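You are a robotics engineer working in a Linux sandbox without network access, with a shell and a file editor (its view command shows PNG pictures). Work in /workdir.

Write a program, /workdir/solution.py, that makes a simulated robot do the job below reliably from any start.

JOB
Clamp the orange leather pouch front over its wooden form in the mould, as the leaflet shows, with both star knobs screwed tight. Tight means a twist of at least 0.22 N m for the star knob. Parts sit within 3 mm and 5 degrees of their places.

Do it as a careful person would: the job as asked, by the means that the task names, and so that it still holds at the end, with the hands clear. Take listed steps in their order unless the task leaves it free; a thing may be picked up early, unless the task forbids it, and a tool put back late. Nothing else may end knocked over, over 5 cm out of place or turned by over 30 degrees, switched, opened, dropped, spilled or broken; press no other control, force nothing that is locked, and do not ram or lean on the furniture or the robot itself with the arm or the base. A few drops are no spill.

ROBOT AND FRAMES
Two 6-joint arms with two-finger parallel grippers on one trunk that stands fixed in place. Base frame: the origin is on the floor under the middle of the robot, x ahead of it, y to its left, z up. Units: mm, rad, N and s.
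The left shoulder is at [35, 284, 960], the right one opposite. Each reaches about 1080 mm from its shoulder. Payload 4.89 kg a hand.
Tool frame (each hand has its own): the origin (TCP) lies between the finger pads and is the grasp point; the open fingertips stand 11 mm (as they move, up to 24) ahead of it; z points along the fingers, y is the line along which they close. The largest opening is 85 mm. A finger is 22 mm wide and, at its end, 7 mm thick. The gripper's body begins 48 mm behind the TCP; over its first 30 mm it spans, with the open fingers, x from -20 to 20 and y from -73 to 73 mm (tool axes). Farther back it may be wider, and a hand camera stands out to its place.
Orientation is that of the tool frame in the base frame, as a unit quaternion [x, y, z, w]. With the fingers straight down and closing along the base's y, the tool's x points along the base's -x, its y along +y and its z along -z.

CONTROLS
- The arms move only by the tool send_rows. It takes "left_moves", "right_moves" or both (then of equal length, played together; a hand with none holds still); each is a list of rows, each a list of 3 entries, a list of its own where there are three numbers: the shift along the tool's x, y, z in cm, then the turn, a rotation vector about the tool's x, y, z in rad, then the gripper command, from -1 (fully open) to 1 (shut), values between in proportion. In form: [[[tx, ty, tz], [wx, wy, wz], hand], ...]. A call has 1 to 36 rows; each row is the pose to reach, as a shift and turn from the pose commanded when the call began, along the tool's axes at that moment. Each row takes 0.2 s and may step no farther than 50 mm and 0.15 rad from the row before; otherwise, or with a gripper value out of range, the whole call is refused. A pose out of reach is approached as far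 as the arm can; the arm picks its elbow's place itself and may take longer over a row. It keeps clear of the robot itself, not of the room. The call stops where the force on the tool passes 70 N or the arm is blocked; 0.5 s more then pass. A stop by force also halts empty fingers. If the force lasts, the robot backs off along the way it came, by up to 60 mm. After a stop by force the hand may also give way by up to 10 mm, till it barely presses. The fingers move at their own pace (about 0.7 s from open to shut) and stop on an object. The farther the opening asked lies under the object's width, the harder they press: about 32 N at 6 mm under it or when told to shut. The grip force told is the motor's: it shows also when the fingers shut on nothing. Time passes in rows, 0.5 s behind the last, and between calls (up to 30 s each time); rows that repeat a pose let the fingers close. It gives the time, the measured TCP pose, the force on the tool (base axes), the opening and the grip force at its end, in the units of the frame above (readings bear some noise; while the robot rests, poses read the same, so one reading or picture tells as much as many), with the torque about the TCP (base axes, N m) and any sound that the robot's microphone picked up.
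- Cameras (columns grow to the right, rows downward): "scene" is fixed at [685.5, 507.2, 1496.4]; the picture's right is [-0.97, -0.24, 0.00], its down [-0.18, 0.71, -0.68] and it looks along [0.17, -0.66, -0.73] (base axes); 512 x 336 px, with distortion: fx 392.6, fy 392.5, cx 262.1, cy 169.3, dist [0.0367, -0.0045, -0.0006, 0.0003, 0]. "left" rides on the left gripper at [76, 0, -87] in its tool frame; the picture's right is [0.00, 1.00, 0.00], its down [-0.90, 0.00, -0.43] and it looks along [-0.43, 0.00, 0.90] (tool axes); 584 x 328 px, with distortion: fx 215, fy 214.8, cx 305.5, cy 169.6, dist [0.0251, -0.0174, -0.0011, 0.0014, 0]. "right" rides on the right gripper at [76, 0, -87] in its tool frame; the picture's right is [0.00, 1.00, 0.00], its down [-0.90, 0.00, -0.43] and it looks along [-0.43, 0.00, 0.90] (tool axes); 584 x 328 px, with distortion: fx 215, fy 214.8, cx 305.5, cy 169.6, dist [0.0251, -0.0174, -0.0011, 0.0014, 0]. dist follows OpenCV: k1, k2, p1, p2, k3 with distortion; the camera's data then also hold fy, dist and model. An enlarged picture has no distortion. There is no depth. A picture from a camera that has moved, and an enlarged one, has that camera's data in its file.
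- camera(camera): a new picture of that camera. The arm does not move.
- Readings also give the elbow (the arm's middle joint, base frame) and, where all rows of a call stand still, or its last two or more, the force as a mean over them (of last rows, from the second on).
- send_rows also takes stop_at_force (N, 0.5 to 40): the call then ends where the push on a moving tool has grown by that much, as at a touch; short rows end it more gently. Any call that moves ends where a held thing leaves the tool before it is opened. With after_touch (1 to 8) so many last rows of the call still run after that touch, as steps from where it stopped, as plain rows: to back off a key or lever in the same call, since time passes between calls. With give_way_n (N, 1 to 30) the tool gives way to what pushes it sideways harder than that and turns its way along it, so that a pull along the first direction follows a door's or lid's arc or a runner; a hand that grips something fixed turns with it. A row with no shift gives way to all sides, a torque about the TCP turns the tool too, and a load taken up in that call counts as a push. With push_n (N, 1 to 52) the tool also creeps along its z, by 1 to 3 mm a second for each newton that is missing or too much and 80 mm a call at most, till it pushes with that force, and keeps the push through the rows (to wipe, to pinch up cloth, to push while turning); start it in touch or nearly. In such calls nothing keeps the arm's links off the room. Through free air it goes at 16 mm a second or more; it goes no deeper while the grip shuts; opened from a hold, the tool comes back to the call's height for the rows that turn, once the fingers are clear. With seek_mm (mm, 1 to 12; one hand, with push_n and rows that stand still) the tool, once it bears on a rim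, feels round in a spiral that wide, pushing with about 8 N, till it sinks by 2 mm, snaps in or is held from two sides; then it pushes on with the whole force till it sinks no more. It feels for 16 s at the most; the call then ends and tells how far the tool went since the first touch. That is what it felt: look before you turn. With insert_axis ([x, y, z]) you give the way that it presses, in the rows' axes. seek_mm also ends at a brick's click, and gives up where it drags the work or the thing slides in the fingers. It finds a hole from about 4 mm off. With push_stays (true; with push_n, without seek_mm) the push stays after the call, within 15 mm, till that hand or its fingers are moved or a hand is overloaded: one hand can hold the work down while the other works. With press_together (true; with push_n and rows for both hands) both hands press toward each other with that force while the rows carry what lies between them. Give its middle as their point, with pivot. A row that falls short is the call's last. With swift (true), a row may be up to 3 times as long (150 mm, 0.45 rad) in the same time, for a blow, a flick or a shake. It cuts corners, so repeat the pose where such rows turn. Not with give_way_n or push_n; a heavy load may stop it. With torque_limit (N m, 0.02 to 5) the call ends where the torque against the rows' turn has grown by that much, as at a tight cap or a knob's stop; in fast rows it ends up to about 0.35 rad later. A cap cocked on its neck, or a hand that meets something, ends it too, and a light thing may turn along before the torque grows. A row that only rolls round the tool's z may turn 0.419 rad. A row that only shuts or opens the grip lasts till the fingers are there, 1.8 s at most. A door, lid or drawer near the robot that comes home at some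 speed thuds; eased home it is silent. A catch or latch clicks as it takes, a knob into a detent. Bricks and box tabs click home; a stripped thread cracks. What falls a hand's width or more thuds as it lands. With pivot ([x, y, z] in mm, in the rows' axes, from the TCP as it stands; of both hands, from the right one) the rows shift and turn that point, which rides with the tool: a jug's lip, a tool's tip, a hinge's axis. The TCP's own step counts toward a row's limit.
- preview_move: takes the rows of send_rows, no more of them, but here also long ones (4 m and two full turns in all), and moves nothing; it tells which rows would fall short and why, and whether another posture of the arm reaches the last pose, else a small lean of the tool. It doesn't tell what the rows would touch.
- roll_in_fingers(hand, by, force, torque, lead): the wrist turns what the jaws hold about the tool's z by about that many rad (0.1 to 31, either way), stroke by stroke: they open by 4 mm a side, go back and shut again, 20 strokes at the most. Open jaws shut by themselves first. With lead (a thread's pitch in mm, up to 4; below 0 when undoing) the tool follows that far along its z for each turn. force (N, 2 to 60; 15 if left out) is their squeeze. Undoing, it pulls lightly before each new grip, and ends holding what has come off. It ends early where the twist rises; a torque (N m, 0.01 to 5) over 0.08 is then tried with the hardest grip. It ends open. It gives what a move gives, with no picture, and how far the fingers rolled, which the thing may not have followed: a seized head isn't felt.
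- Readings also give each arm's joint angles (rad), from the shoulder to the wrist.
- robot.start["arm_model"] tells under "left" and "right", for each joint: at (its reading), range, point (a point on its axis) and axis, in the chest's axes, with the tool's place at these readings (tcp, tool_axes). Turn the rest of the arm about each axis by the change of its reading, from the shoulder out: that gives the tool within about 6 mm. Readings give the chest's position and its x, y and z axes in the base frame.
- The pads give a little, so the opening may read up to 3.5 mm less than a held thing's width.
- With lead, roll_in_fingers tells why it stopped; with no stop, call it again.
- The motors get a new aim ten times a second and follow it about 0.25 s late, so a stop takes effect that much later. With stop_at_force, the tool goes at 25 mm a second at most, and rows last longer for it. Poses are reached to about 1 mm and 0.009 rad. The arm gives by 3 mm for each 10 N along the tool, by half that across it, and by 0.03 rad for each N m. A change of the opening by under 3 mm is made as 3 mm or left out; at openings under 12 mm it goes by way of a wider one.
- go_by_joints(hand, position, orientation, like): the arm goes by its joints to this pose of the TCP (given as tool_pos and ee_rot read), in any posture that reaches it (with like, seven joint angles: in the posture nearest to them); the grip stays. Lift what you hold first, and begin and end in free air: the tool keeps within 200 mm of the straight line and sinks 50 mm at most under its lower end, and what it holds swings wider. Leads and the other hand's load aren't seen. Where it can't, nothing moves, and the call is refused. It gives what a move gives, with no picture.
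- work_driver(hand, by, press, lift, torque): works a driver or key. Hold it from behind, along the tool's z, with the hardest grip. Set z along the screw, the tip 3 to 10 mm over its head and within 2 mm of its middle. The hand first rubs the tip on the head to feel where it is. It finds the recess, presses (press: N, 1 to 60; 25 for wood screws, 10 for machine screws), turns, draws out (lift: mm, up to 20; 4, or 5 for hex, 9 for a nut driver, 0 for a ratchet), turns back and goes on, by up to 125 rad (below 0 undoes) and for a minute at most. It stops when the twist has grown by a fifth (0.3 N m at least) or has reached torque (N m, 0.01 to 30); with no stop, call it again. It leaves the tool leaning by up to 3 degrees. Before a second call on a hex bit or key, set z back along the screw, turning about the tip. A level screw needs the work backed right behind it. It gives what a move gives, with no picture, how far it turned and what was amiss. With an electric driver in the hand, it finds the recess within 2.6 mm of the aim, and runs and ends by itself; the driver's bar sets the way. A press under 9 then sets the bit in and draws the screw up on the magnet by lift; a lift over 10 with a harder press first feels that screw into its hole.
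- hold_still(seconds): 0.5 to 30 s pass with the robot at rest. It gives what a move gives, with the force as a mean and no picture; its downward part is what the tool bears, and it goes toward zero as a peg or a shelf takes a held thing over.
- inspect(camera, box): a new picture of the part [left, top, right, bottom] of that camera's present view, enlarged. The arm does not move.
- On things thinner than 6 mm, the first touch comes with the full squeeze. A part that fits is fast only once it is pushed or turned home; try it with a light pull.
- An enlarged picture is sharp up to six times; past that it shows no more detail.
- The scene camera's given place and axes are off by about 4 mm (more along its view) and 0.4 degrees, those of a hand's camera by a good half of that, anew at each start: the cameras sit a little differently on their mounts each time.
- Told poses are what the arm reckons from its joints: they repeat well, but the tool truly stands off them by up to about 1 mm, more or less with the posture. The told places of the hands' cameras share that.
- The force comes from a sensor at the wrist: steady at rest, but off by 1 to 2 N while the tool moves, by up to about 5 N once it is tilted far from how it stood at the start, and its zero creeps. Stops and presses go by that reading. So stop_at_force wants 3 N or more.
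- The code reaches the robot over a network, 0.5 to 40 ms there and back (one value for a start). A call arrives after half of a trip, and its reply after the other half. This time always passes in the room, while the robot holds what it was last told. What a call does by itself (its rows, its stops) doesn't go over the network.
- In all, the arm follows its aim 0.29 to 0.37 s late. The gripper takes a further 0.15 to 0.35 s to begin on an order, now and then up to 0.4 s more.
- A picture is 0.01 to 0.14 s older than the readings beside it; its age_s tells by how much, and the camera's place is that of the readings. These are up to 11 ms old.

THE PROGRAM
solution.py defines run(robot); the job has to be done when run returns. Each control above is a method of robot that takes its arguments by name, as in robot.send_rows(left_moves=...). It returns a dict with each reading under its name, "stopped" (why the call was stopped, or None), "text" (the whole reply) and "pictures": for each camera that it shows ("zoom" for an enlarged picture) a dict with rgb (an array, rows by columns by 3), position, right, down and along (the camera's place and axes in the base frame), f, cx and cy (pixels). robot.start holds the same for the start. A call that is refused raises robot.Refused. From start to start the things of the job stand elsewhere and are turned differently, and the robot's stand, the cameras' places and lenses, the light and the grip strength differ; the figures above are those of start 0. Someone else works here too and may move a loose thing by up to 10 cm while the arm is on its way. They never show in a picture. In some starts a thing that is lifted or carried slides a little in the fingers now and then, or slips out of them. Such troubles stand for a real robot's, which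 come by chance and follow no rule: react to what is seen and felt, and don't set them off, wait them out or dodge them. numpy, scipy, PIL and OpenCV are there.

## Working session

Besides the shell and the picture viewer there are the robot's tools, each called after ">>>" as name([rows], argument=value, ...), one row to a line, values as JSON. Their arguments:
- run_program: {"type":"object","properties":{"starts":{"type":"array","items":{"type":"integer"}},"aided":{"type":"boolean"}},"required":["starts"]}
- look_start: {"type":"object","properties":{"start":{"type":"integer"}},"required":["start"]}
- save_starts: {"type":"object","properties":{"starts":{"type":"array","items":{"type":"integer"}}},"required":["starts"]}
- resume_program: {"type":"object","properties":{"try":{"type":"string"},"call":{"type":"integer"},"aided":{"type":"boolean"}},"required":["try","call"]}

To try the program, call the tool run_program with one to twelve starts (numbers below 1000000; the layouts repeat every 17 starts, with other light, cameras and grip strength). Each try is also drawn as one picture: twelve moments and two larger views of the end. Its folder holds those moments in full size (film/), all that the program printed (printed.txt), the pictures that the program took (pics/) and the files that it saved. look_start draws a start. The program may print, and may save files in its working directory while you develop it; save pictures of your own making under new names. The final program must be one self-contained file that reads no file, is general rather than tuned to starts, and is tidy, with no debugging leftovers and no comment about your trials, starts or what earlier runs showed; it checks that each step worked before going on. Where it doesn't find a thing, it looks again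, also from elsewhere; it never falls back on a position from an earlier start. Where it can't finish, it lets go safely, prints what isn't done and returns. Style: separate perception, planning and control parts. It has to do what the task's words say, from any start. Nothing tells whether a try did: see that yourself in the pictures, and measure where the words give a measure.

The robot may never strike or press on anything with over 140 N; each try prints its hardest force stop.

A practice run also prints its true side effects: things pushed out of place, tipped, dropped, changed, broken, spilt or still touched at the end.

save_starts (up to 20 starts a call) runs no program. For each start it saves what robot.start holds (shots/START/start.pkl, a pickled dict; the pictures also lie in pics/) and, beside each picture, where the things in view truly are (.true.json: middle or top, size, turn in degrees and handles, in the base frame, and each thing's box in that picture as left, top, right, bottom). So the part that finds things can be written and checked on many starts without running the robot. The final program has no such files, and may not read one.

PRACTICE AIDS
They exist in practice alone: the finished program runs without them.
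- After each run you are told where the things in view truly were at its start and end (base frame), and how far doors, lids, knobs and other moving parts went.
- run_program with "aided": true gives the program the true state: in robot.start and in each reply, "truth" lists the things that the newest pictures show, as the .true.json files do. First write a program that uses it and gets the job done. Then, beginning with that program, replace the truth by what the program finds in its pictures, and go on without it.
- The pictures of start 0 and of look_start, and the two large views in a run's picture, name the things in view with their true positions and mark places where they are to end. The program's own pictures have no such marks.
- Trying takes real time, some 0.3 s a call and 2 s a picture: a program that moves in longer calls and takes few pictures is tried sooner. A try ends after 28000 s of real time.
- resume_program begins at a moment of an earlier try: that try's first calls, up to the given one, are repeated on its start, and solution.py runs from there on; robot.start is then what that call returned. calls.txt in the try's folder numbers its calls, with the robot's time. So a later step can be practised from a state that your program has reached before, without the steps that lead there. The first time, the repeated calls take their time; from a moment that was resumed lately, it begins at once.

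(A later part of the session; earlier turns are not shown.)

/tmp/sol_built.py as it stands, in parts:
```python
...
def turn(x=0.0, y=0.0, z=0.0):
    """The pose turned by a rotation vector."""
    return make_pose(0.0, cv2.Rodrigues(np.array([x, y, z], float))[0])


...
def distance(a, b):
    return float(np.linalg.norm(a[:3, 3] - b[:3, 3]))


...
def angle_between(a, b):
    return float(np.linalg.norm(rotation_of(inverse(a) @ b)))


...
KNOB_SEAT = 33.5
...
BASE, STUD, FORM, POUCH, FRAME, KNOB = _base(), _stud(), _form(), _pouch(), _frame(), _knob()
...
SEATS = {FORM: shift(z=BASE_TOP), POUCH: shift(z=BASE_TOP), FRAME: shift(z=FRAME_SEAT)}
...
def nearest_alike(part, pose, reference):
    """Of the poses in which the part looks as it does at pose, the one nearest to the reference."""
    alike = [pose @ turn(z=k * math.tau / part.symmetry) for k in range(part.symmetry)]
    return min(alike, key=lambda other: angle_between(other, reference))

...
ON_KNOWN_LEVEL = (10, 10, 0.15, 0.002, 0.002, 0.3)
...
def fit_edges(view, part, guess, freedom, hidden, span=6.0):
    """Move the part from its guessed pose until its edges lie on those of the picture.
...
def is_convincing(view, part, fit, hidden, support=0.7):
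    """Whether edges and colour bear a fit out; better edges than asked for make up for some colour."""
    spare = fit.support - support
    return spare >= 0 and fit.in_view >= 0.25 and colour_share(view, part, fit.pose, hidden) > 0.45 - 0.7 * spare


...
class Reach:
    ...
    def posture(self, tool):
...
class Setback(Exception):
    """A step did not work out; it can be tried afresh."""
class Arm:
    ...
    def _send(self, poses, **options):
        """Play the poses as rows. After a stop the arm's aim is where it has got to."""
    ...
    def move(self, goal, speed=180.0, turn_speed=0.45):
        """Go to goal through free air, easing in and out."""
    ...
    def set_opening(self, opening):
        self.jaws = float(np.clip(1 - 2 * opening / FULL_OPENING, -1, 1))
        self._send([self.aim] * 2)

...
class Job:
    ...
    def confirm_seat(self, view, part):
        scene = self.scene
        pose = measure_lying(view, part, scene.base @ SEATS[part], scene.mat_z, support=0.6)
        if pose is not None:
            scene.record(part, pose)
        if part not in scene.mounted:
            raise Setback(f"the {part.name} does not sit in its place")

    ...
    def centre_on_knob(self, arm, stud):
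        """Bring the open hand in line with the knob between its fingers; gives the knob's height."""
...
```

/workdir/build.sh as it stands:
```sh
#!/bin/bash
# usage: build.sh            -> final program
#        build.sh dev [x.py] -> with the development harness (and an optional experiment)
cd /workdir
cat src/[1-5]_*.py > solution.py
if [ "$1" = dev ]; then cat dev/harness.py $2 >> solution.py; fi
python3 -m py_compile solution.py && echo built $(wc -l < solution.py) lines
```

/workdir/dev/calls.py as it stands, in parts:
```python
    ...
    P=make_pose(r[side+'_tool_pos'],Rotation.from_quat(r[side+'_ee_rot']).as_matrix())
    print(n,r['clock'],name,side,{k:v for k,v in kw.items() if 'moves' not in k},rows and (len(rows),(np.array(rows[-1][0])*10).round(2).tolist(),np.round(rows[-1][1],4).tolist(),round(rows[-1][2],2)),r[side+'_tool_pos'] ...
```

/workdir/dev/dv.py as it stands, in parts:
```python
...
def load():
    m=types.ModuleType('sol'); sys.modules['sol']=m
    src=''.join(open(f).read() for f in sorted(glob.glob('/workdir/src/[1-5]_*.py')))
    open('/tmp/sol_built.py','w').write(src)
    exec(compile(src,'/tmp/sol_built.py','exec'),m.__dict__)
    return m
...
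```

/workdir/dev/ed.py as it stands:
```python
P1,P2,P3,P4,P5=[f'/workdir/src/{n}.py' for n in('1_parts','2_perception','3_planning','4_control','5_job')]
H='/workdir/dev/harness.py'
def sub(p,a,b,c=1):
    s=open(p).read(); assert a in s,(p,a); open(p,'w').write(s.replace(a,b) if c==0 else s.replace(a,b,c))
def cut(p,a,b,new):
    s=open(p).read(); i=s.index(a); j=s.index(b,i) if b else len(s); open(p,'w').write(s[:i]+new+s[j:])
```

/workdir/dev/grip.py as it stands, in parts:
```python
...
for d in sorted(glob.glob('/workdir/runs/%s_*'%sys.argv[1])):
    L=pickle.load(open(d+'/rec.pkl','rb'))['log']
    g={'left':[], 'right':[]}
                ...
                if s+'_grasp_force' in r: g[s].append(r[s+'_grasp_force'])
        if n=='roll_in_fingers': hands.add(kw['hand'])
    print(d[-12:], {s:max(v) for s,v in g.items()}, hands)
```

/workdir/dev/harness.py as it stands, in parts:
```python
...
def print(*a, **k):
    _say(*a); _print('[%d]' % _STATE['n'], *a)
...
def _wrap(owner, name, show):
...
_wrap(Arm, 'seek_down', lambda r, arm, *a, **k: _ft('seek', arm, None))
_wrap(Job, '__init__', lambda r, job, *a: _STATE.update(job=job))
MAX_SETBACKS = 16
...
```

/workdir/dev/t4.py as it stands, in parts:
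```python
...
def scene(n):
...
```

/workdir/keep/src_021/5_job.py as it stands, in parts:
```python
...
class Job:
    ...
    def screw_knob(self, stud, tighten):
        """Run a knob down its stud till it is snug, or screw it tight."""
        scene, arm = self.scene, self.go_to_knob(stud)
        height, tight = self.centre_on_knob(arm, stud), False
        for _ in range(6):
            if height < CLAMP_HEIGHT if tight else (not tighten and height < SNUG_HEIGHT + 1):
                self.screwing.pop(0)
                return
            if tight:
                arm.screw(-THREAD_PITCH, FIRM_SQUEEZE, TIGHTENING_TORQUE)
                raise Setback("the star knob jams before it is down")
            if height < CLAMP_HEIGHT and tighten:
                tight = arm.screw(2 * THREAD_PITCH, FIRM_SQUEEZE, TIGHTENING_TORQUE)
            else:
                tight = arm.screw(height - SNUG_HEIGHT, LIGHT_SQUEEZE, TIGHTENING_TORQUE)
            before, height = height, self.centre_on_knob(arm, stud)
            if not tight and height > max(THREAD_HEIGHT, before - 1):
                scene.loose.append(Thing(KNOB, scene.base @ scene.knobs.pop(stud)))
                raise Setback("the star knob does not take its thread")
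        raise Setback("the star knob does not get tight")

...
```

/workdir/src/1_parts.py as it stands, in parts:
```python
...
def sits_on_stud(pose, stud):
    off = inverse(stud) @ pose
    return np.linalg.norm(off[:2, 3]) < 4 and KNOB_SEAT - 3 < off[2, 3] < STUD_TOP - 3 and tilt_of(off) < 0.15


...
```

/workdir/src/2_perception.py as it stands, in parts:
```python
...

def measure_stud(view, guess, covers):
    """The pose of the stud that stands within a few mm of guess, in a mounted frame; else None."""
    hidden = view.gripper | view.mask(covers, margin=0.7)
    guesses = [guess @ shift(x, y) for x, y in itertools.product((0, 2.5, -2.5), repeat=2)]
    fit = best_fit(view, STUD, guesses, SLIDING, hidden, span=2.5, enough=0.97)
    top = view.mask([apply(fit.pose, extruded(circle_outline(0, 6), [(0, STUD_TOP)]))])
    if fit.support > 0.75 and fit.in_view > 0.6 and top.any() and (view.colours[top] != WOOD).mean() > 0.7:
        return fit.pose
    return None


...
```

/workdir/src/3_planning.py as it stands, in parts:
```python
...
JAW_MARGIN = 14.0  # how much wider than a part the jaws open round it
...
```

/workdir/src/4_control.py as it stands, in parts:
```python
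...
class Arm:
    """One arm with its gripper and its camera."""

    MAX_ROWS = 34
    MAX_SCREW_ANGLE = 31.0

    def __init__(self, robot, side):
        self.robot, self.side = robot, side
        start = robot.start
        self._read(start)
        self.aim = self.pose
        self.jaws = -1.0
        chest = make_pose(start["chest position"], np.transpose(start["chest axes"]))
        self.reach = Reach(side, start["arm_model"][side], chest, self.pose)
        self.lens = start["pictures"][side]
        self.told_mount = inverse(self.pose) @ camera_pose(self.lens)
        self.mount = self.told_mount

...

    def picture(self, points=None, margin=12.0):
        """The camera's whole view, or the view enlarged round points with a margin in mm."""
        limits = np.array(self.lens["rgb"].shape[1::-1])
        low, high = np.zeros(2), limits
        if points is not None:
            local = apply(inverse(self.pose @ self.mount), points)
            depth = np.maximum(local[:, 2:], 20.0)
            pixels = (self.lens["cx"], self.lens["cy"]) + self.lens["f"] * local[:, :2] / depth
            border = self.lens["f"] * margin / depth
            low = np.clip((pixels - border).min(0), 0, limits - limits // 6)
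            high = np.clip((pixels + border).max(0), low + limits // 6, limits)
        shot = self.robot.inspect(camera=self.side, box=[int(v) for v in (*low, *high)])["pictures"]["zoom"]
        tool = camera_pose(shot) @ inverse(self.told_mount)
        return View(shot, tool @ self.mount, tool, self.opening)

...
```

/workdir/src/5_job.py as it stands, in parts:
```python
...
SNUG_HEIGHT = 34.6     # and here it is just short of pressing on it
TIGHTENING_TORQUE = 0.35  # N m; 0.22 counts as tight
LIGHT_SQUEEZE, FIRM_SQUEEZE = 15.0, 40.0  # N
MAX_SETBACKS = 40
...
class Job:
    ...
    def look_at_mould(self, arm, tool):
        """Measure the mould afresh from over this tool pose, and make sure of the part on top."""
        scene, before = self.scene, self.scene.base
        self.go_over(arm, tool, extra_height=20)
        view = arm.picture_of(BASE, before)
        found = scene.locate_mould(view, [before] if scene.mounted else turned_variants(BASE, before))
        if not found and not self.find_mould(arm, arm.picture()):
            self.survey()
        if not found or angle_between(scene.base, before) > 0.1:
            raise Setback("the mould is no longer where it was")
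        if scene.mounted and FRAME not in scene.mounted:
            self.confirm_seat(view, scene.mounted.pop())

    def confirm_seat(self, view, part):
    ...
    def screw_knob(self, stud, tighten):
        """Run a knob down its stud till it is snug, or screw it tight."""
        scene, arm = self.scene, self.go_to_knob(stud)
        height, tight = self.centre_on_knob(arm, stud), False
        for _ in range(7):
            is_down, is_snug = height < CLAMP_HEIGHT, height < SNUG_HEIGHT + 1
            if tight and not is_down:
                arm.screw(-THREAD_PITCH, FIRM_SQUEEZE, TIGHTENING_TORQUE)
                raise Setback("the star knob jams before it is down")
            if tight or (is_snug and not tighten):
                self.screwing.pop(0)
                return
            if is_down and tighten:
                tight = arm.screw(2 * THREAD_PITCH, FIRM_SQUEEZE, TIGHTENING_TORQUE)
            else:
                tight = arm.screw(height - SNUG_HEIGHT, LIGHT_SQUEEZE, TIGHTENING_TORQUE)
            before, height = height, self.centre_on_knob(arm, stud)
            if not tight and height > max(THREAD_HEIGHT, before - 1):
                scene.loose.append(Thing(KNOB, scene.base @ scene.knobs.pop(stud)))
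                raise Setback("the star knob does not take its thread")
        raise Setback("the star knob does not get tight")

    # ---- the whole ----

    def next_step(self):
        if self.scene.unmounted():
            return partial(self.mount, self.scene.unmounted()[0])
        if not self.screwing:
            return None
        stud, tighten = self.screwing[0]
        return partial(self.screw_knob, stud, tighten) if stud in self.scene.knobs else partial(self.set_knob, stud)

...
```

View /tmp/o.png

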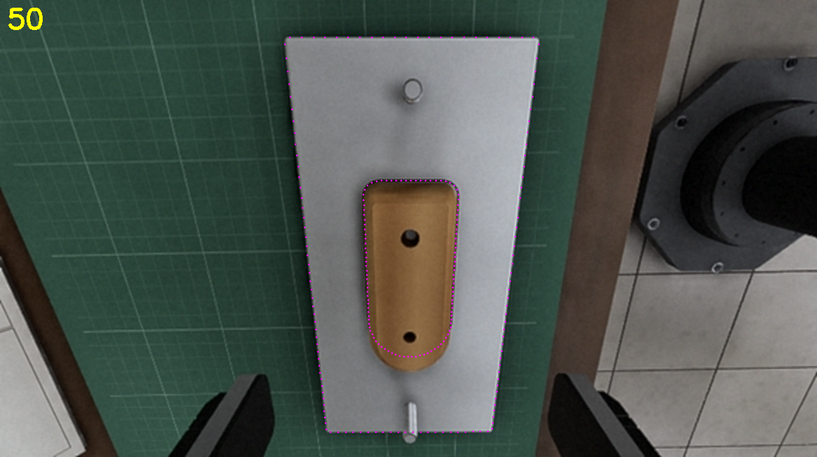

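```bash
cd /workdir/dev; python3 - <<'EOF'
from ed import *
sub(P1,"return np.linalg.norm(off[:2, 3]) < 4 and KNOB_SEAT","return np.linalg.norm(off[:2, 3]) < 8 and KNOB_SEAT")
sub(P2,'''def measure_stud(''','''def is_still_there(view, part, pose):
    """Whether a part that was seen to lie level at this pose still does."""
    fit = fit_edges(view, part, pose, ON_KNOWN_LEVEL, view.gripper, span=2.5)
    return distance(fit.pose, pose) < 2.5 and is_convincing(view, part, fit, view.gripper)


def measure_stud(''')
sub(P5,'''        if scene.mounted and FRAME not in scene.mounted:
            self.confirm_seat(view, scene.mounted.pop())
''','''        on_top = scene.mounted[-1] if scene.mounted else None
        if on_top in (FORM, POUCH) and not is_still_there(view, on_top, scene.base @ SEATS[on_top]):
            self.confirm_seat(view, scene.mounted.pop())
''')
sub(P4,'''    def picture(self, points''','''    def twist(self, torque):
        """Turn what is between the jaws on slowly till the torque is reached or they slide, then let go and turn back."""
        start = self.aim
        self.set_opening(0)
        self._send([start @ turn(z=0.015 * (k + 1)) for k in range(self.MAX_ROWS)], torque_limit=torque)
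        self.set_opening(KNOB.grip_width + JAW_MARGIN)
        self.move(start)

    def picture(self, points''')
sub(P5,'''TIGHTENING_TORQUE = 0.35  # N m; 0.22 counts as tight
''','''TIGHTENING_TORQUE, PROOF_TORQUE = 0.35, 0.45  # N m; 0.22 counts as tight
''')
sub(P5,'''            if tight or (is_snug and not tighten):
                self.screwing.pop(0)
''','''            if tight:
                self.nip_up(arm, stud)
            if tight or (is_snug and not tighten):
                self.screwing.pop(0)
''')
sub(P5,'''    # ---- the whole ----
''','''    def nip_up(self, arm, stud):
        """Twist a knob slowly till it is seen to turn no farther, since a quick stroke may end on a mere jolt."""
        for _ in range(6):
            before = self.scene.knobs[stud]
            arm.twist(PROOF_TORQUE)
            self.centre_on_knob(arm, stud)
            if angle_between(nearest_alike(KNOB, self.scene.knobs[stud], before), before) < 0.008:
                return
        raise Setback("the star knob keeps on turning")

    # ---- the whole ----
''')
sub(H,"_wrap(Job, '__init__'","_wrap(Arm, 'twist', lambda r, arm, *a: '  twisted')\n_wrap(_G, 'is_still_there', lambda r, v, part, *a: '  still there %s %s' % (part.name, r))\n_wrap(Job, '__init__'")
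EOF
cd ..; ./build.sh; awk 'length>120{print FILENAME": "FNR}' src/*.py; sed -n 1,285p src/3_planning.py
```

```text
built 1784 lines
src/4_control.py: 111

# ======================================================================================
# Planning
# ======================================================================================

JAW_MARGIN = 14.0  # how much wider than a part the jaws open round it
OTHER_SIDE = {"left": "right", "right": "left"}

# Places of the left hand: x, y, z, heading and lean.
VANTAGES = ((630, 200, 1130, 0.0, -0.2), (760, 300, 1060, 0.0, 0.1), (700, 170, 1080, -1.2, 0.0),
            (520, 260, 1100, 0.0, 0.1))
PARKING = (470, 430, 1020, 0.0, 0.0)

# How far an arm is stretched (1 is straight), its last joint's angle, and the two ends of its wrist link.
Posture = namedtuple("Posture", "stretch roll wrist")


def station(side, x, y, z, heading, lean):
    """A tool pose that is given for the left hand, mirrored for the right one."""
    sign = 1 if side == "left" else -1
    return level(x, sign * y, z, sign * heading) @ POINTING_DOWN @ turn(y=lean)


class Reach:
    """Closed-form reach of one arm, in the posture that it starts in."""

    MAX_STRETCH = 0.994
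    ROLL_MARGIN = 0.12

    def __init__(self, side, model, chest, tool):
        self.other_hand = station(OTHER_SIDE[side], *PARKING)[:2, 3]
        points, axes = apply(chest, model["point"]), np.array(model["axis"]) @ chest[:3, :3].T
        normal, fingers = axes[1], tool[:3, 2]
        self.shoulder = np.r_[points[0, :2], points[1, 2]]
        self.length = sum(np.linalg.norm(np.cross(points[b] - points[a], normal)) for a, b in ((1, 3), (3, 4)))
        self.side_offset = (points[5] - points[0]) @ normal
        self.hand_length = (tool[:3, 3] - points[5]) @ fingers
        self.wrist_offset = (tool[:3, 3] - points[4]) @ unit(np.cross(normal, fingers))
        self.roll_sign = np.sign(axes[6] @ fingers)
        self.roll_limit = min(np.abs(model["range"][6])) - self.ROLL_MARGIN
        self.roll_zero = 0.0
        self.roll_zero = model["at"][6] - self.posture(tool).roll

    def posture(self, tool):
        wrist = tool[:3, 3] - self.hand_length * tool[:3, 2] - self.shoulder
        bearing = math.atan2(wrist[1], wrist[0]) + math.acos(np.clip(self.side_offset / math.hypot(*wrist[:2]), -1, 1))
        normal = np.array([math.cos(bearing), math.sin(bearing), 0.0])
        link = unit(np.cross(normal, tool[:3, 2]))
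        forearm_end = wrist - self.side_offset * normal - self.wrist_offset * link
        roll = self.roll_sign * math.atan2(-link @ tool[:3, 1], link @ tool[:3, 0])
        return Posture(np.linalg.norm(forearm_end) / self.length, wrap(roll + self.roll_zero),
                       self.shoulder + [wrist, forearm_end + self.side_offset * normal])

    def allows(self, tool):
        """Whether the arm can take this pose with its wrist clear of the table and of the other, parked hand."""
        stretch, roll, wrist = self.posture(tool)
        return (stretch < self.MAX_STRETCH and abs(roll) < self.roll_limit and wrist[:, 2].min() > tool[2, 3] + 105
                and np.linalg.norm(wrist[:, :2] - self.other_hand, axis=1).min() > 270)

    def nearest(self, tool):
        """The pose, drawn towards the shoulder and rolled as far as needed to be within reach."""
        inward = np.r_[unit(self.shoulder[:2] - tool[:2, 3]), 0.0]
        for _ in range(100):
            stretch, roll, _ = self.posture(tool)
            if stretch >= self.MAX_STRETCH:
                tool = shift(*(4 * inward)) @ tool
            elif abs(roll) >= self.roll_limit:
                tool = tool @ turn(z=-0.05 * self.roll_sign * np.sign(roll))
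            else:
                break
        return tool

    def path(self, start, goal):
        """The straight way to goal, as a function of the share gone, and the angle turned on it.

        The hand rolls the way round that its last joint has room for.
        """
        step = inverse(start) @ goal
        tip_axis = np.cross((0, 0, 1), step[:3, 2])
        tip = unit(tip_axis) * math.atan2(np.linalg.norm(tip_axis), step[2, 2])
        roll = yaw_of(inverse(turn(*tip)) @ step)
        joint_roll = self.roll_sign * (self.posture(goal).roll - self.posture(start).roll)
        roll += math.tau * round((joint_roll - roll) / math.tau)

        def pose_at(share):
            return start @ shift(*(share * step[:3, 3])) @ turn(*(share * tip)) @ turn(z=share * roll)

        return pose_at, math.hypot(np.linalg.norm(tip), roll)


@dataclass(eq=False)
class Grip:
    pose: np.ndarray  # of the tool in the part's frame
    width: float
    cost: float
    fits_mould: bool = False  # whether it can put the part into its seat
    rest: np.ndarray = field(default_factory=shift)  # the part's pose as it is put down, over a level place


def grasp_pose(part, x, y, heading, lean):
    """The tool's pose in the part's frame; it leans about the line along which the jaws close."""
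    tips = shift(x, y, part.tip_height + 11 * abs(math.sin(lean)))
    return tips @ turn(z=heading) @ POINTING_DOWN @ turn(y=lean) @ shift(z=-tip_reach(part.grip_width))


def knob_grasp(pose, tool):
    """The tool's pose for turning a knob that stands at pose, with the heading that the tool has."""
    return pose @ grasp_pose(KNOB, 0, 0, yaw_of(tool @ inverse(POINTING_DOWN)) - yaw_of(pose), 0.0)


@cache
def top_grips(part):
    """Grips of a part from above. Upright ones in its middle are cheapest."""
    if part is KNOB:
        headings = [(k * math.pi / 6, 0.2 * (k % 2)) for k in range(12)]
    else:
        headings = [(0.0, 0.0), (math.pi, 0.0)]
    return [Grip(grasp_pose(part, x, y, heading, lean), part.grip_width, place_cost + heading_cost + 5 * abs(lean),
                 fits_mould=lean == 0 or part in (FORM, POUCH))
            for x, y, place_cost in part.grip_places for heading, heading_cost in headings
            for lean in (0.0, 0.2, -0.2, 0.4, -0.4)]


@cache
def end_grips():
    """Grips of the frame's end bars, for when a finger has no room beside the pouch."""
    return [Grip(grasp_pose(FRAME, x, 0, heading, lean), width, 3 + 5 * abs(lean))
            for x, width in ((-80, 50), (79, 52)) for heading in (math.pi / 2, -math.pi / 2) for lean in (0, 0.2, -0.2)]


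@cache
def head_grips():
    """Grips of a knob's head while it lies on its side: slanting ones stand it up, square ones only move it."""
    tips = shift(z=-6) @ POINTING_DOWN @ shift(z=-tip_reach(KNOB.grip_width))
    grips = []
    for k, flip in itertools.product(range(12), (shift(), HALF_TURN)):
        spin = turn(z=k * math.pi / 6)
        on_side = resting(KNOB, turn(y=-math.pi / 2) @ inverse(spin), 0.0)
        grips += [Grip(spin @ shift(z=KNOB_HEAD) @ turn(y=slant) @ tips @ flip, KNOB.grip_width, cost, rest=rest)
                  for slant, cost, rest in ((0.55, 0, shift()), (0.78, 0, shift()), (1.02, 0, shift()),
                                            (math.pi / 2, 3, on_side))]
    return grips


@cache
def boss_grips():
    """Slanting grips of a knob's boss, which lay it on its side when it stands on its head."""
    return [Grip(spin @ shift(-6, 0, 11) @ turn(y=slant) @ shift(11, 0, -tip_reach(BOSS_WIDTH)) @ flip, BOSS_WIDTH, 0.0,
                 rest=resting(KNOB, turn(y=math.pi / 2) @ inverse(spin), 0.0))
            for spin in (turn(z=k * math.pi / 3) for k in range(6))
            for slant in (0.55, 0.7) for flip in (shift(), HALF_TURN)]


def grips_for(part, pose):
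    """The grips of a part that lies so, and how often it has to be put down before it is upright."""
    if not is_toppled(part, pose):
        return top_grips(part) + (end_grips() if part is FRAME else []), 0
    return (head_grips(), 1) if tilt_of(pose) < 2.3 else (boss_grips(), 2)


@cache
def hand_points(opening):
    """Points all over the hand, in the tool frame."""
    points = np.vstack([(solid[:, None] + solid[None]).reshape(-1, 3) / 2 for solid in hand_solids(opening)])
    return np.unique(points, axis=0)


def hand_clearance(tool, opening, obstacles, floor):
    """How near the hand comes to the floor and to the obstacles, (part, pose) pairs, on its way down."""
    points = apply(tool, hand_points(opening))
    clearance = min(points[:, 2].min() - floor + 4, 10.0)
    points = np.vstack([points + (0, 0, height) for height in (0, 12, 24, 36)])
    for part, pose in obstacles:
        local = apply(inverse(pose), points)
        local = local[(np.abs(local - part.middle) < part.size / 2 + 10).all(1)]
        if len(local):
            clearance = min(clearance, *((local @ f[:, :3].T + f[:, 3]).max(1).min() for f in part.faces))
    return clearance


@dataclass
class Transfer:
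    side: str
    grip: Grip
    goal: np.ndarray
    cost: float
    into_mould: bool = False


class Planner:
    """Chooses hands, grips and resting places, given what lies where and which grips have been tried."""

    MAX_LEAN = 1.1
    MAX_ROLL_OF_JAWS = 0.85
    COLLISION_COST = 10.0

    def __init__(self, reaches, obstacles, bare, mat_z, carry_z, tried):
        self.reaches, self.obstacles, self.bare = reaches, obstacles, bare
        self.mat_z, self.carry_z, self.tried = mat_z, carry_z, tried

    def reach_cost(self, side, pose, grip):
        """The cost of holding a part at pose and at carrying height over it; infinite if that can't be done."""
        reach, tool = self.reaches[side], pose @ grip.pose
        if -tool[2, 2] < math.cos(self.MAX_LEAN) or abs(tool[2, 1]) > math.sin(self.MAX_ROLL_OF_JAWS):
            return math.inf
        over = raised(tool, max(self.carry_z - pose[2, 3], 0.0))
        if not (reach.allows(tool) and reach.allows(over)):
            return math.inf
        return 60 * max(reach.posture(over).stretch - 0.98, 0.0) + 3 * abs(tool[2, 1])

    def crowding(self, pose, grip):
        clearance = hand_clearance(pose @ grip.pose, grip.width + JAW_MARGIN, self.obstacles, self.mat_z)
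        return 0.5 * max(5 - clearance, 0.0) + self.COLLISION_COST * (clearance < 0)

    def transfers(self, pose, places, grips):
        """The ways for one hand to bring a part from pose to one of the places, cheapest first."""
        options = []
        for side, grip in itertools.product(self.reaches, grips):
            pick_cost = self.reach_cost(side, pose, grip)
            if pick_cost == math.inf:
                continue
            pick_cost += grip.cost + self.crowding(pose, grip) + 0.35 * self.tried[side, grip]
            for goal in (place @ grip.rest for place in places):
                cost = pick_cost + self.reach_cost(side, goal, grip)
                if cost < math.inf:
                    rolls = [self.reaches[side].posture(end @ grip.pose).roll for end in (pose, goal)]
                    rolling = 0.25 * abs(rolls[1] - rolls[0]) + 0.04 * (abs(rolls[0]) + abs(rolls[1]))
                    options.append(Transfer(side, grip, goal, cost + rolling))
        return sorted(options, key=lambda option: option.cost)

    def free_places(self, part):
        """Level poses at which the part and the fingers round it fit on the bare mat."""
        bare = self.bare.astype(np.uint8)
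        for obstacle in self.obstacles:
            cv2.fillConvexPoly(bare, ((footprint(*obstacle) - WORK_AREA[:2]) / MAP_CELL).round().astype(np.int32), 0)
        room = cv2.distanceTransform(bare, cv2.DIST_L2, 5) * MAP_CELL
        radius = max(part.size[1] / 2 + 10, part.grip_width / 2 + 26)
        spine = np.linspace(-1, 1, 7)[:, None] * (part.size[0] / 2 - 0.35 * part.size[1], 0, 0)
        cells = np.argwhere(room[::6, ::6] > radius)[:, ::-1] * 6 * MAP_CELL + WORK_AREA[:2]
        places = []
        for (x, y), k in itertools.product(cells, range(8)):
            pose = level(x, y, self.mat_z, k * math.pi / 4)
            columns, rows = ((apply(pose, spine)[:, :2] - WORK_AREA[:2]) / MAP_CELL).round().astype(int).T
            if room[rows.clip(0, room.shape[0] - 1), columns.clip(0, room.shape[1] - 1)].min() > radius:
                places.append(pose)
        return places

    def relays(self, part, pose, seat):
        """Some of the best transfers to free places on the mat, on the way to the seat and handy for both arms."""
        def remoteness(place):
            detour = flat_distance(place, pose) + flat_distance(place, seat)
            return 0.3 * detour + max(np.linalg.norm(place[:3, 3] - r.shoulder) for r in self.reaches.values())

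        places = sorted(self.free_places(part), key=remoteness)
        spread = np.unique((np.linspace(0, 1, 60) ** 2 * len(places)).astype(int))[:-1]
        best = {}
        for option in self.transfers(pose, [places[k] for k in spread], grips_for(part, pose)[0]):
            best.setdefault(option.goal.tobytes(), option)
        for option in best.values():
            option.cost += self.crowding(option.goal, option.grip) + 0.004 * remoteness(option.goal)
        return sorted(best.values(), key=lambda option: option.cost)

    def route(self, part, pose, seats, stops):
        """The first transfer of the best way to a seat with so many stops on the mat, or None.

        Its cost is that of the whole way.
        """
        grips, turnings = grips_for(part, pose)
        if stops < turnings:
            return None
        if stops == 0:
            direct = self.transfers(pose, seats, [grip for grip in grips if grip.fits_mould])
            return replace(direct[0], into_mould=True) if direct else None
        ways = (replace(first, cost=first.cost + onward.cost)
                for first in self.relays(part, pose, seats[0])[:40 // stops ** 2]
                if (onward := self.route(part, first.goal, seats, stops - 1)))
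        return min(itertools.islice(ways, 12 // stops ** 2), key=lambda way: way.cost, default=None)

    def next_transfer(self, part, pose, seats, least_stops):
        """What brings the part to one of the seats, or nearer to that; None if nothing does."""
        least_stops = max(least_stops, grips_for(part, pose)[1])
        ways = [self.route(part, pose, seats, least_stops)]
        if ways[0] is None or ways[0].cost > self.COLLISION_COST:
            ways.append(self.route(part, pose, seats, least_stops + 1))
        return min(filter(None, ways), key=lambda way: way.cost, default=None)
```

```bash
cd /workdir/dev; python3 - <<'EOF'
from ed import *
cut(P4,'    def twist(self','    def picture(self, points','''    def twist(self, torque):
        """Turn what is between the jaws on slowly, up to this torque or till they slide round it, and let go."""
        angles = np.linspace(0, self.TWIST_ANGLE, self.MAX_ROWS + 1)[1:]
        room = self.reach.room_to_roll(self.aim)
        if room < self.TWIST_ANGLE:
            self.move(self.aim @ turn(z=room - self.TWIST_ANGLE))
        self.set_opening(0)
        self._send([self.aim @ turn(z=angle) for angle in angles], torque_limit=torque)
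        self.set_opening(KNOB.grip_width + JAW_MARGIN)

''')
sub(P4,"    MAX_SCREW_ANGLE = 31.0\n","    MAX_SCREW_ANGLE = 31.0\n    TWIST_ANGLE = 0.52\n")
sub(P3,'''    def nearest(self, tool):''','''    def room_to_roll(self, tool):
        """How far the last joint lets the tool turn on about its z."""
        return self.roll_limit - self.roll_sign * self.posture(tool).roll

    def nearest(self, tool):''')
import pickle
L=pickle.load(open('/workdir/runs/026_start107/rec.pkl','rb'))['log']
print(L[0][2]['arm_model']['left']['range'])
import glob
for d in sorted(glob.glob('/workdir/runs/026_*')):
    L=pickle.load(open(d+'/rec.pkl','rb'))['log']
    print(d[-8:],[(round(L[i-1][2].get(kw['hand']+'_joint angles',[0]*7)[6],2), r[kw['hand']+'_joint angles'][6]) for i,(n,kw,r) in enumerate(L) if n=='roll_in_fingers'])
EOF
cd ..; ./build.sh dev; awk 'length>120{print FILENAME": "FNR}' src/*.py
```

```text
[[-2.96706, 2.96706], [-1.65806, 1.95477], [0.0, 0.0], [0.03491, 2.86234], [-1.15192, 4.76475], [-2.96706, 2.96706], [-3.05433, 3.05433]]
start107 [(0, 2.686), (0, 1.772), (0, 2.731), (2.73, 2.548), (0, 0.668), (0, 0.223), (0, 0.312)]
_start36 [(0, 2.587), (0, 1.857), (0, 2.559), (0, 1.62), (0, 0.803), (0, -0.068), (0, 0.265)]
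_start53 [(0.34, 2.602), (0, 2.588), (0.66, 2.585), (0, 2.587), (0, 0.73), (0.52, 0.553), (0, 1.752), (0, 1.777)]
_start75 [(0, 2.686), (0, 2.695), (0, 2.726), (0, 0.56), (0.56, -0.305), (0, 0.307), (0, 0.759)]
_start76 [(0.47, 2.555), (0, 1.031), (0, 2.683), (0, 1.51), (1.51, 0.436), (0, -1.201), (0, 0.478)]
_start77 [(0, 2.723), (0, 2.719), (-0.39, 2.58), (0, 1.716), (1.71, -0.208), (-0.41, -0.3), (0, -0.084)]
_start78 [(0, 2.705), (0, 2.705), (0, 2.623), (0, 2.63), (2.63, 0.834), (0, 0.229), (0, 0.442)]
_start80 [(0.23, -2.545), (0, -2.709), (0, 2.691), (0, 0.972), (0.98, 1.321), (0, -0.239), (0, 0.463)]
_start81 [(0, 2.7), (0, 1.555), (0, 2.674), (0, 0.794), (0.8, 0.063), (0, -0.81), (0.2, 0.614)]
_start82 [(0, 2.559), (0, 2.555), (0, 2.721), (2.72, 2.707), (0, 0.504), (0.36, 0.332), (0.48, 0.503)]
built 1884 lines
```

>>> run_program(starts=[112,113,114,115,116,117,118,119,53,36,78,80])

```text
start 112: the program ran to its end; ended at 591 s after 173 calls; force stops 0; side effects: none; picture: runs/033_start112/film.png
truly, at the start (base frame, mm): mould base middle [641.0, -74.0, 775.0], turned -63.0 degrees; pouch form middle [647.0, 134.0, 764.0], turned -89.0 degrees; moulded pouch front middle [752.0, 135.0, 766.0], turned -89.0 degrees; clamp frame middle [657.0, -336.0, 768.0], turned -89.0 degrees; star knob middle [761.0, -295.0, 764.0], turned -89.0 degrees; star knob middle [772.0, -352.0, 764.0], turned -13.0 degrees; pouch mould board middle [689.0, -85.0, 751.0], turned -89.0 degrees
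truly, at the end (base frame, mm): mould base middle [640.0, -74.0, 775.0], turned -63.0 degrees; pouch form middle [640.0, -74.0, 782.0], turned -63.0 degrees; moulded pouch front middle [641.0, -74.0, 784.0], turned -63.0 degrees; clamp frame middle [640.0, -74.0, 779.0], turned -64.0 degrees; star knob middle [601.0, 5.0, 797.0], turned -139.0 degrees; star knob middle [680.0, -153.0, 797.0], turned -4.0 degrees
[173] Done: the pouch front is clamped over its form and both star knobs are tight.

start 113: the program ran to its end; ended at 622 s after 196 calls; force stops 0; side effects: none; picture: runs/033_start113/film.png
truly, at the start (base frame, mm): mould base middle [782.0, -73.0, 775.0], turned -24.0 degrees; pouch form middle [749.0, 135.0, 764.0], turned -90.0 degrees; moulded pouch front middle [854.0, 135.0, 766.0], turned -90.0 degrees; clamp frame middle [755.0, -335.0, 768.0], turned -90.0 degrees; star knob middle [860.0, -295.0, 764.0], turned -90.0 degrees; star knob middle [860.0, -375.0, 764.0], turned -90.0 degrees; pouch mould board middle [789.0, -85.0, 751.0], turned -90.0 degrees
truly, at the end (base frame, mm): mould base middle [782.0, -73.0, 775.0], turned -24.0 degrees; pouch form middle [782.0, -73.0, 782.0], turned -24.0 degrees; moulded pouch front middle [782.0, -73.0, 784.0], turned -24.0 degrees; clamp frame middle [783.0, -72.0, 779.0], turned -24.0 degrees; star knob middle [862.0, -109.0, 797.0], turned -84.0 degrees; star knob middle [702.0, -37.0, 797.0], turned -110.0 degrees
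[42] Setback: the pouch front is not to be seen in the fingers.
[50] Setback: the pouch front is no longer where it was.
[196] Done: the pouch front is clamped over its form and both star knobs are tight.

start 114: the program ran to its end; ended at 683 s after 200 calls; force stops 0; side effects: none; picture: runs/033_start114/film.png
truly, at the start (base frame, mm): mould base middle [839.0, 54.0, 775.0], turned 93.0 degrees; pouch form middle [691.0, 292.0, 764.0], turned -90.0 degrees; moulded pouch front middle [807.0, 285.0, 766.0], turned -77.0 degrees; clamp frame middle [696.0, -178.0, 768.0], turned -90.0 degrees; star knob middle [801.0, -138.0, 764.0], turned -90.0 degrees; star knob middle [816.0, -235.0, 764.0], turned 155.0 degrees; pouch mould board middle [731.0, 72.0, 751.0], turned -90.0 degrees
truly, at the end (base frame, mm): mould base middle [839.0, 54.0, 775.0], turned 93.0 degrees; pouch form middle [838.0, 55.0, 782.0], turned 93.0 degrees; moulded pouch front middle [839.0, 55.0, 784.0], turned 93.0 degrees; clamp frame middle [839.0, 54.0, 779.0], turned 93.0 degrees; star knob middle [834.0, 142.0, 797.0], turned -56.0 degrees; star knob middle [843.0, -34.0, 797.0], turned 122.0 degrees
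[200] Done: the pouch front is clamped over its form and both star knobs are tight.

start 115: the program ran to its end; ended at 637 s after 198 calls; force stops 0; side effects: none; picture: runs/033_start115/film.png
truly, at the start (base frame, mm): mould base middle [767.0, -47.0, 775.0], turned 89.0 degrees; pouch form middle [791.0, 142.0, 764.0], turned -90.0 degrees; moulded pouch front middle [896.0, 142.0, 766.0], turned -90.0 degrees; clamp frame middle [796.0, -328.0, 768.0], turned -90.0 degrees; star knob middle [901.0, -288.0, 764.0], turned -90.0 degrees; star knob middle [901.0, -368.0, 764.0], turned -90.0 degrees
truly, at the end (base frame, mm): mould base middle [767.0, -47.0, 775.0], turned 89.0 degrees; pouch form middle [767.0, -47.0, 782.0], turned 89.0 degrees; moulded pouch front middle [768.0, -47.0, 784.0], turned 89.0 degrees; clamp frame middle [767.0, -47.0, 779.0], turned 89.0 degrees; star knob middle [765.0, -135.0, 797.0], turned -146.0 degrees; star knob middle [769.0, 41.0, 797.0], turned -61.0 degrees
[198] Done: the pouch front is clamped over its form and both star knobs are tight.

start 116: the program ran to its end; ended at 663 s after 211 calls; force stops 0; side effects: none; picture: runs/033_start116/film.png
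truly, at the start (base frame, mm): mould base middle [777.0, -117.0, 775.0], turned -128.0 degrees; pouch form middle [674.0, 80.0, 764.0], turned -88.0 degrees; moulded pouch front middle [802.0, 88.0, 766.0], turned 85.0 degrees; clamp frame middle [694.0, -389.0, 768.0], turned -88.0 degrees; star knob middle [798.0, -346.0, 764.0], turned -88.0 degrees; star knob middle [800.0, -426.0, 764.0], turned -88.0 degrees; pouch mould board middle [721.0, -138.0, 751.0], turned -88.0 degrees
truly, at the end (base frame, mm): mould base middle [777.0, -117.0, 775.0], turned -128.0 degrees; pouch form middle [776.0, -117.0, 782.0], turned -128.0 degrees; moulded pouch front middle [776.0, -116.0, 784.0], turned -128.0 degrees; clamp frame middle [776.0, -117.0, 779.0], turned -128.0 degrees; star knob middle [831.0, -48.0, 797.0], turned -135.0 degrees; star knob middle [722.0, -187.0, 797.0], turned -68.0 degrees
[41] Setback: the fingers met something on the way down to the pouch front.
[48] Setback: the pouch front lies otherwise than it did.
[55] Setback: the pouch front is no longer where it was.
[211] Done: the pouch front is clamped over its form and both star knobs are tight.

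start 117: the program ran to its end; ended at 655 s after 201 calls; force stops 0; side effects: none; picture: runs/033_start117/film.png
truly, at the start (base frame, mm): mould base middle [720.0, -57.0, 775.0], turned 24.0 degrees; pouch form middle [693.0, 177.0, 764.0], turned -91.0 degrees; moulded pouch front middle [826.0, 165.0, 766.0], turned -118.0 degrees; clamp frame middle [690.0, -293.0, 768.0], turned -91.0 degrees; star knob middle [796.0, -254.0, 764.0], turned -91.0 degrees; star knob middle [811.0, -336.0, 764.0], turned 21.0 degrees; pouch mould board middle [730.0, -43.0, 751.0], turned -91.0 degrees
truly, at the end (base frame, mm): mould base middle [720.0, -57.0, 775.0], turned 24.0 degrees; pouch form middle [720.0, -58.0, 782.0], turned 24.0 degrees; moulded pouch front middle [721.0, -58.0, 784.0], turned 23.0 degrees; clamp frame middle [720.0, -58.0, 779.0], turned 24.0 degrees; star knob middle [801.0, -22.0, 797.0], turned -66.0 degrees; star knob middle [640.0, -92.0, 797.0], turned -13.0 degrees
[21] Setback: the form is not to be seen in the fingers.
[30] Setback: the form is no longer where it was.
[201] Done: the pouch front is clamped over its form and both star knobs are tight.

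start 118: the program ran to its end; ended at 594 s after 182 calls; force stops 0; side effects: none; picture: runs/033_start118/film.png
truly, at the start (base frame, mm): mould base middle [721.0, -174.0, 775.0], turned 2.0 degrees; pouch form middle [733.0, 111.0, 764.0], turned -173.0 degrees; moulded pouch front middle [846.0, 92.0, 766.0], turned -90.0 degrees; clamp frame middle [746.0, -378.0, 768.0], turned -90.0 degrees; star knob middle [851.0, -338.0, 764.0], turned -90.0 degrees; star knob middle [851.0, -418.0, 764.0], turned -90.0 degrees; pouch mould board middle [781.0, -128.0, 751.0], turned -90.0 degrees
truly, at the end (base frame, mm): mould base middle [721.0, -174.0, 775.0], turned 2.0 degrees; pouch form middle [721.0, -175.0, 782.0], turned 2.0 degrees; moulded pouch front middle [721.0, -176.0, 784.0], turned 2.0 degrees; clamp frame middle [721.0, -175.0, 779.0], turned 2.0 degrees; star knob middle [633.0, -177.0, 797.0], turned -144.0 degrees; star knob middle [809.0, -171.0, 797.0], turned -58.0 degrees
[182] Done: the pouch front is clamped over its form and both star knobs are tight.

start 119: the program ran to its end; ended at 658 s after 214 calls; force stops 0; side effects: none; picture: runs/033_start119/film.png
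truly, at the start (base frame, mm): mould base middle [838.0, -60.0, 775.0], turned -38.0 degrees; pouch form middle [796.0, 145.0, 764.0], turned -90.0 degrees; moulded pouch front middle [901.0, 146.0, 766.0], turned -90.0 degrees; clamp frame middle [803.0, -325.0, 768.0], turned -90.0 degrees; star knob middle [908.0, -284.0, 764.0], turned -90.0 degrees; star knob middle [928.0, -373.0, 764.0], turned -151.0 degrees
truly, at the end (base frame, mm): mould base middle [838.0, -60.0, 775.0], turned -38.0 degrees; pouch form middle [838.0, -60.0, 782.0], turned -38.0 degrees; moulded pouch front middle [837.0, -61.0, 784.0], turned -38.0 degrees; clamp frame middle [838.0, -60.0, 779.0], turned -38.0 degrees; star knob middle [907.0, -114.0, 797.0], turned -61.0 degrees; star knob middle [768.0, -5.0, 797.0], turned 172.0 degrees
[42] Setback: the pouch front is not to be seen in the fingers.
[51] Setback: the pouch front is no longer where it was.
[107] Setback: the part slipped out of the fingers.
[214] Done: the pouch front is clamped over its form and both star knobs are tight.

start 53: the program ran to its end; ended at 616 s after 176 calls; force stops 0; side effects: none; picture: runs/033_start53/film.png
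truly, at the start (base frame, mm): mould base middle [766.0, -134.0, 775.0], turned -104.0 degrees; pouch form middle [791.0, 92.0, 764.0], turned -90.0 degrees; moulded pouch front middle [896.0, 92.0, 766.0], turned -90.0 degrees; clamp frame middle [796.0, -378.0, 768.0], turned -90.0 degrees; star knob middle [901.0, -338.0, 764.0], turned -90.0 degrees; star knob middle [901.0, -418.0, 764.0], turned -90.0 degrees; pouch mould board middle [831.0, -128.0, 751.0], turned -90.0 degrees
truly, at the end (base frame, mm): mould base middle [765.0, -134.0, 775.0], turned -104.0 degrees; pouch form middle [765.0, -133.0, 782.0], turned -104.0 degrees; moulded pouch front middle [764.0, -133.0, 784.0], turned -104.0 degrees; clamp frame middle [765.0, -134.0, 779.0], turned -104.0 degrees; star knob middle [787.0, -48.0, 797.0], turned -128.0 degrees; star knob middle [744.0, -219.0, 797.0], turned -74.0 degrees
[176] Done: the pouch front is clamped over its form and both star knobs are tight.

start 36: the program ran to its end; ended at 1081 s after 424 calls; force stops 0; side effects: none; picture: runs/033_start36/film.png
truly, at the start (base frame, mm): mould base middle [766.0, -134.0, 775.0], turned -104.0 degrees; pouch form middle [791.0, 92.0, 764.0], turned -90.0 degrees; moulded pouch front middle [896.0, 92.0, 766.0], turned -90.0 degrees; clamp frame middle [796.0, -378.0, 768.0], turned -90.0 degrees; star knob middle [901.0, -338.0, 764.0], turned -90.0 degrees; star knob middle [901.0, -418.0, 764.0], turned -90.0 degrees
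truly, at the end (base frame, mm): mould base middle [764.0, -134.0, 775.0], turned -104.0 degrees; pouch form middle [764.0, -134.0, 782.0], turned -105.0 degrees; moulded pouch front middle [764.0, -134.0, 784.0], turned -104.0 degrees; clamp frame middle [764.0, -133.0, 780.0], turned -104.0 degrees; star knob middle [786.0, -48.0, 797.0], turned 91.0 degrees; star knob middle [743.0, -219.0, 799.0], turned 29.0 degrees
[26] Setback: the part slipped out of the fingers.
[51] Setback: the part slipped out of the fingers.
[121] Setback: the part slipped out of the fingers.
[146] Setback: the part slipped out of the fingers.
[306] Setback: the star knob keeps on turning.
[341] Setback: the star knob keeps on turning.
[376] Setback: the star knob keeps on turning.
[424] Done: the pouch front is clamped over its form and both star knobs are tight.

start 78: the program ran to its end; ended at 658 s after 204 calls; force stops 0; side effects: none; picture: runs/033_start78/film.png
truly, at the start (base frame, mm): mould base middle [641.0, -74.0, 775.0], turned -63.0 degrees; pouch form middle [647.0, 134.0, 764.0], turned -89.0 degrees; moulded pouch front middle [752.0, 135.0, 766.0], turned -89.0 degrees; clamp frame middle [657.0, -336.0, 768.0], turned -89.0 degrees; star knob middle [761.0, -295.0, 764.0], turned -89.0 degrees; star knob middle [772.0, -352.0, 764.0], turned -13.0 degrees; pouch mould board middle [689.0, -85.0, 751.0], turned -89.0 degrees
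truly, at the end (base frame, mm): mould base middle [637.0, -74.0, 775.0], turned -64.0 degrees; pouch form middle [638.0, -74.0, 782.0], turned -64.0 degrees; moulded pouch front middle [638.0, -74.0, 784.0], turned -64.0 degrees; clamp frame middle [637.0, -73.0, 779.0], turned -64.0 degrees; star knob middle [599.0, 6.0, 797.0], turned -164.0 degrees; star knob middle [675.0, -153.0, 797.0], turned 13.0 degrees
[204] Done: the pouch front is clamped over its form and both star knobs are tight.

start 80: the program ran to its end; ended at 801 s after 267 calls; force stops 0; side effects: none; picture: runs/033_start80/film.png
truly, at the start (base frame, mm): mould base middle [839.0, 54.0, 775.0], turned 93.0 degrees; pouch form middle [691.0, 292.0, 764.0], turned -90.0 degrees; moulded pouch front middle [807.0, 285.0, 766.0], turned -77.0 degrees; clamp frame middle [696.0, -178.0, 768.0], turned -90.0 degrees; star knob middle [801.0, -138.0, 764.0], turned -90.0 degrees; star knob middle [816.0, -235.0, 764.0], turned 155.0 degrees; pouch mould board middle [731.0, 72.0, 751.0], turned -90.0 degrees
truly, at the end (base frame, mm): mould base middle [839.0, 54.0, 775.0], turned 93.0 degrees; pouch form middle [838.0, 54.0, 782.0], turned 93.0 degrees; moulded pouch front middle [839.0, 54.0, 784.0], turned 93.0 degrees; clamp frame middle [840.0, 55.0, 779.0], turned 93.0 degrees; star knob middle [835.0, 142.0, 797.0], turned -57.0 degrees; star knob middle [843.0, -34.0, 797.0], turned 40.0 degrees
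[97] Setback: the part slipped out of the fingers.
[147] Setback: the star knob is not to be seen in the fingers.
[155] Setback: the star knob is no longer where it was.
[205] Setback: the star knob keeps on turning.
[267] Done: the pouch front is clamped over its form and both star knobs are tight.
```

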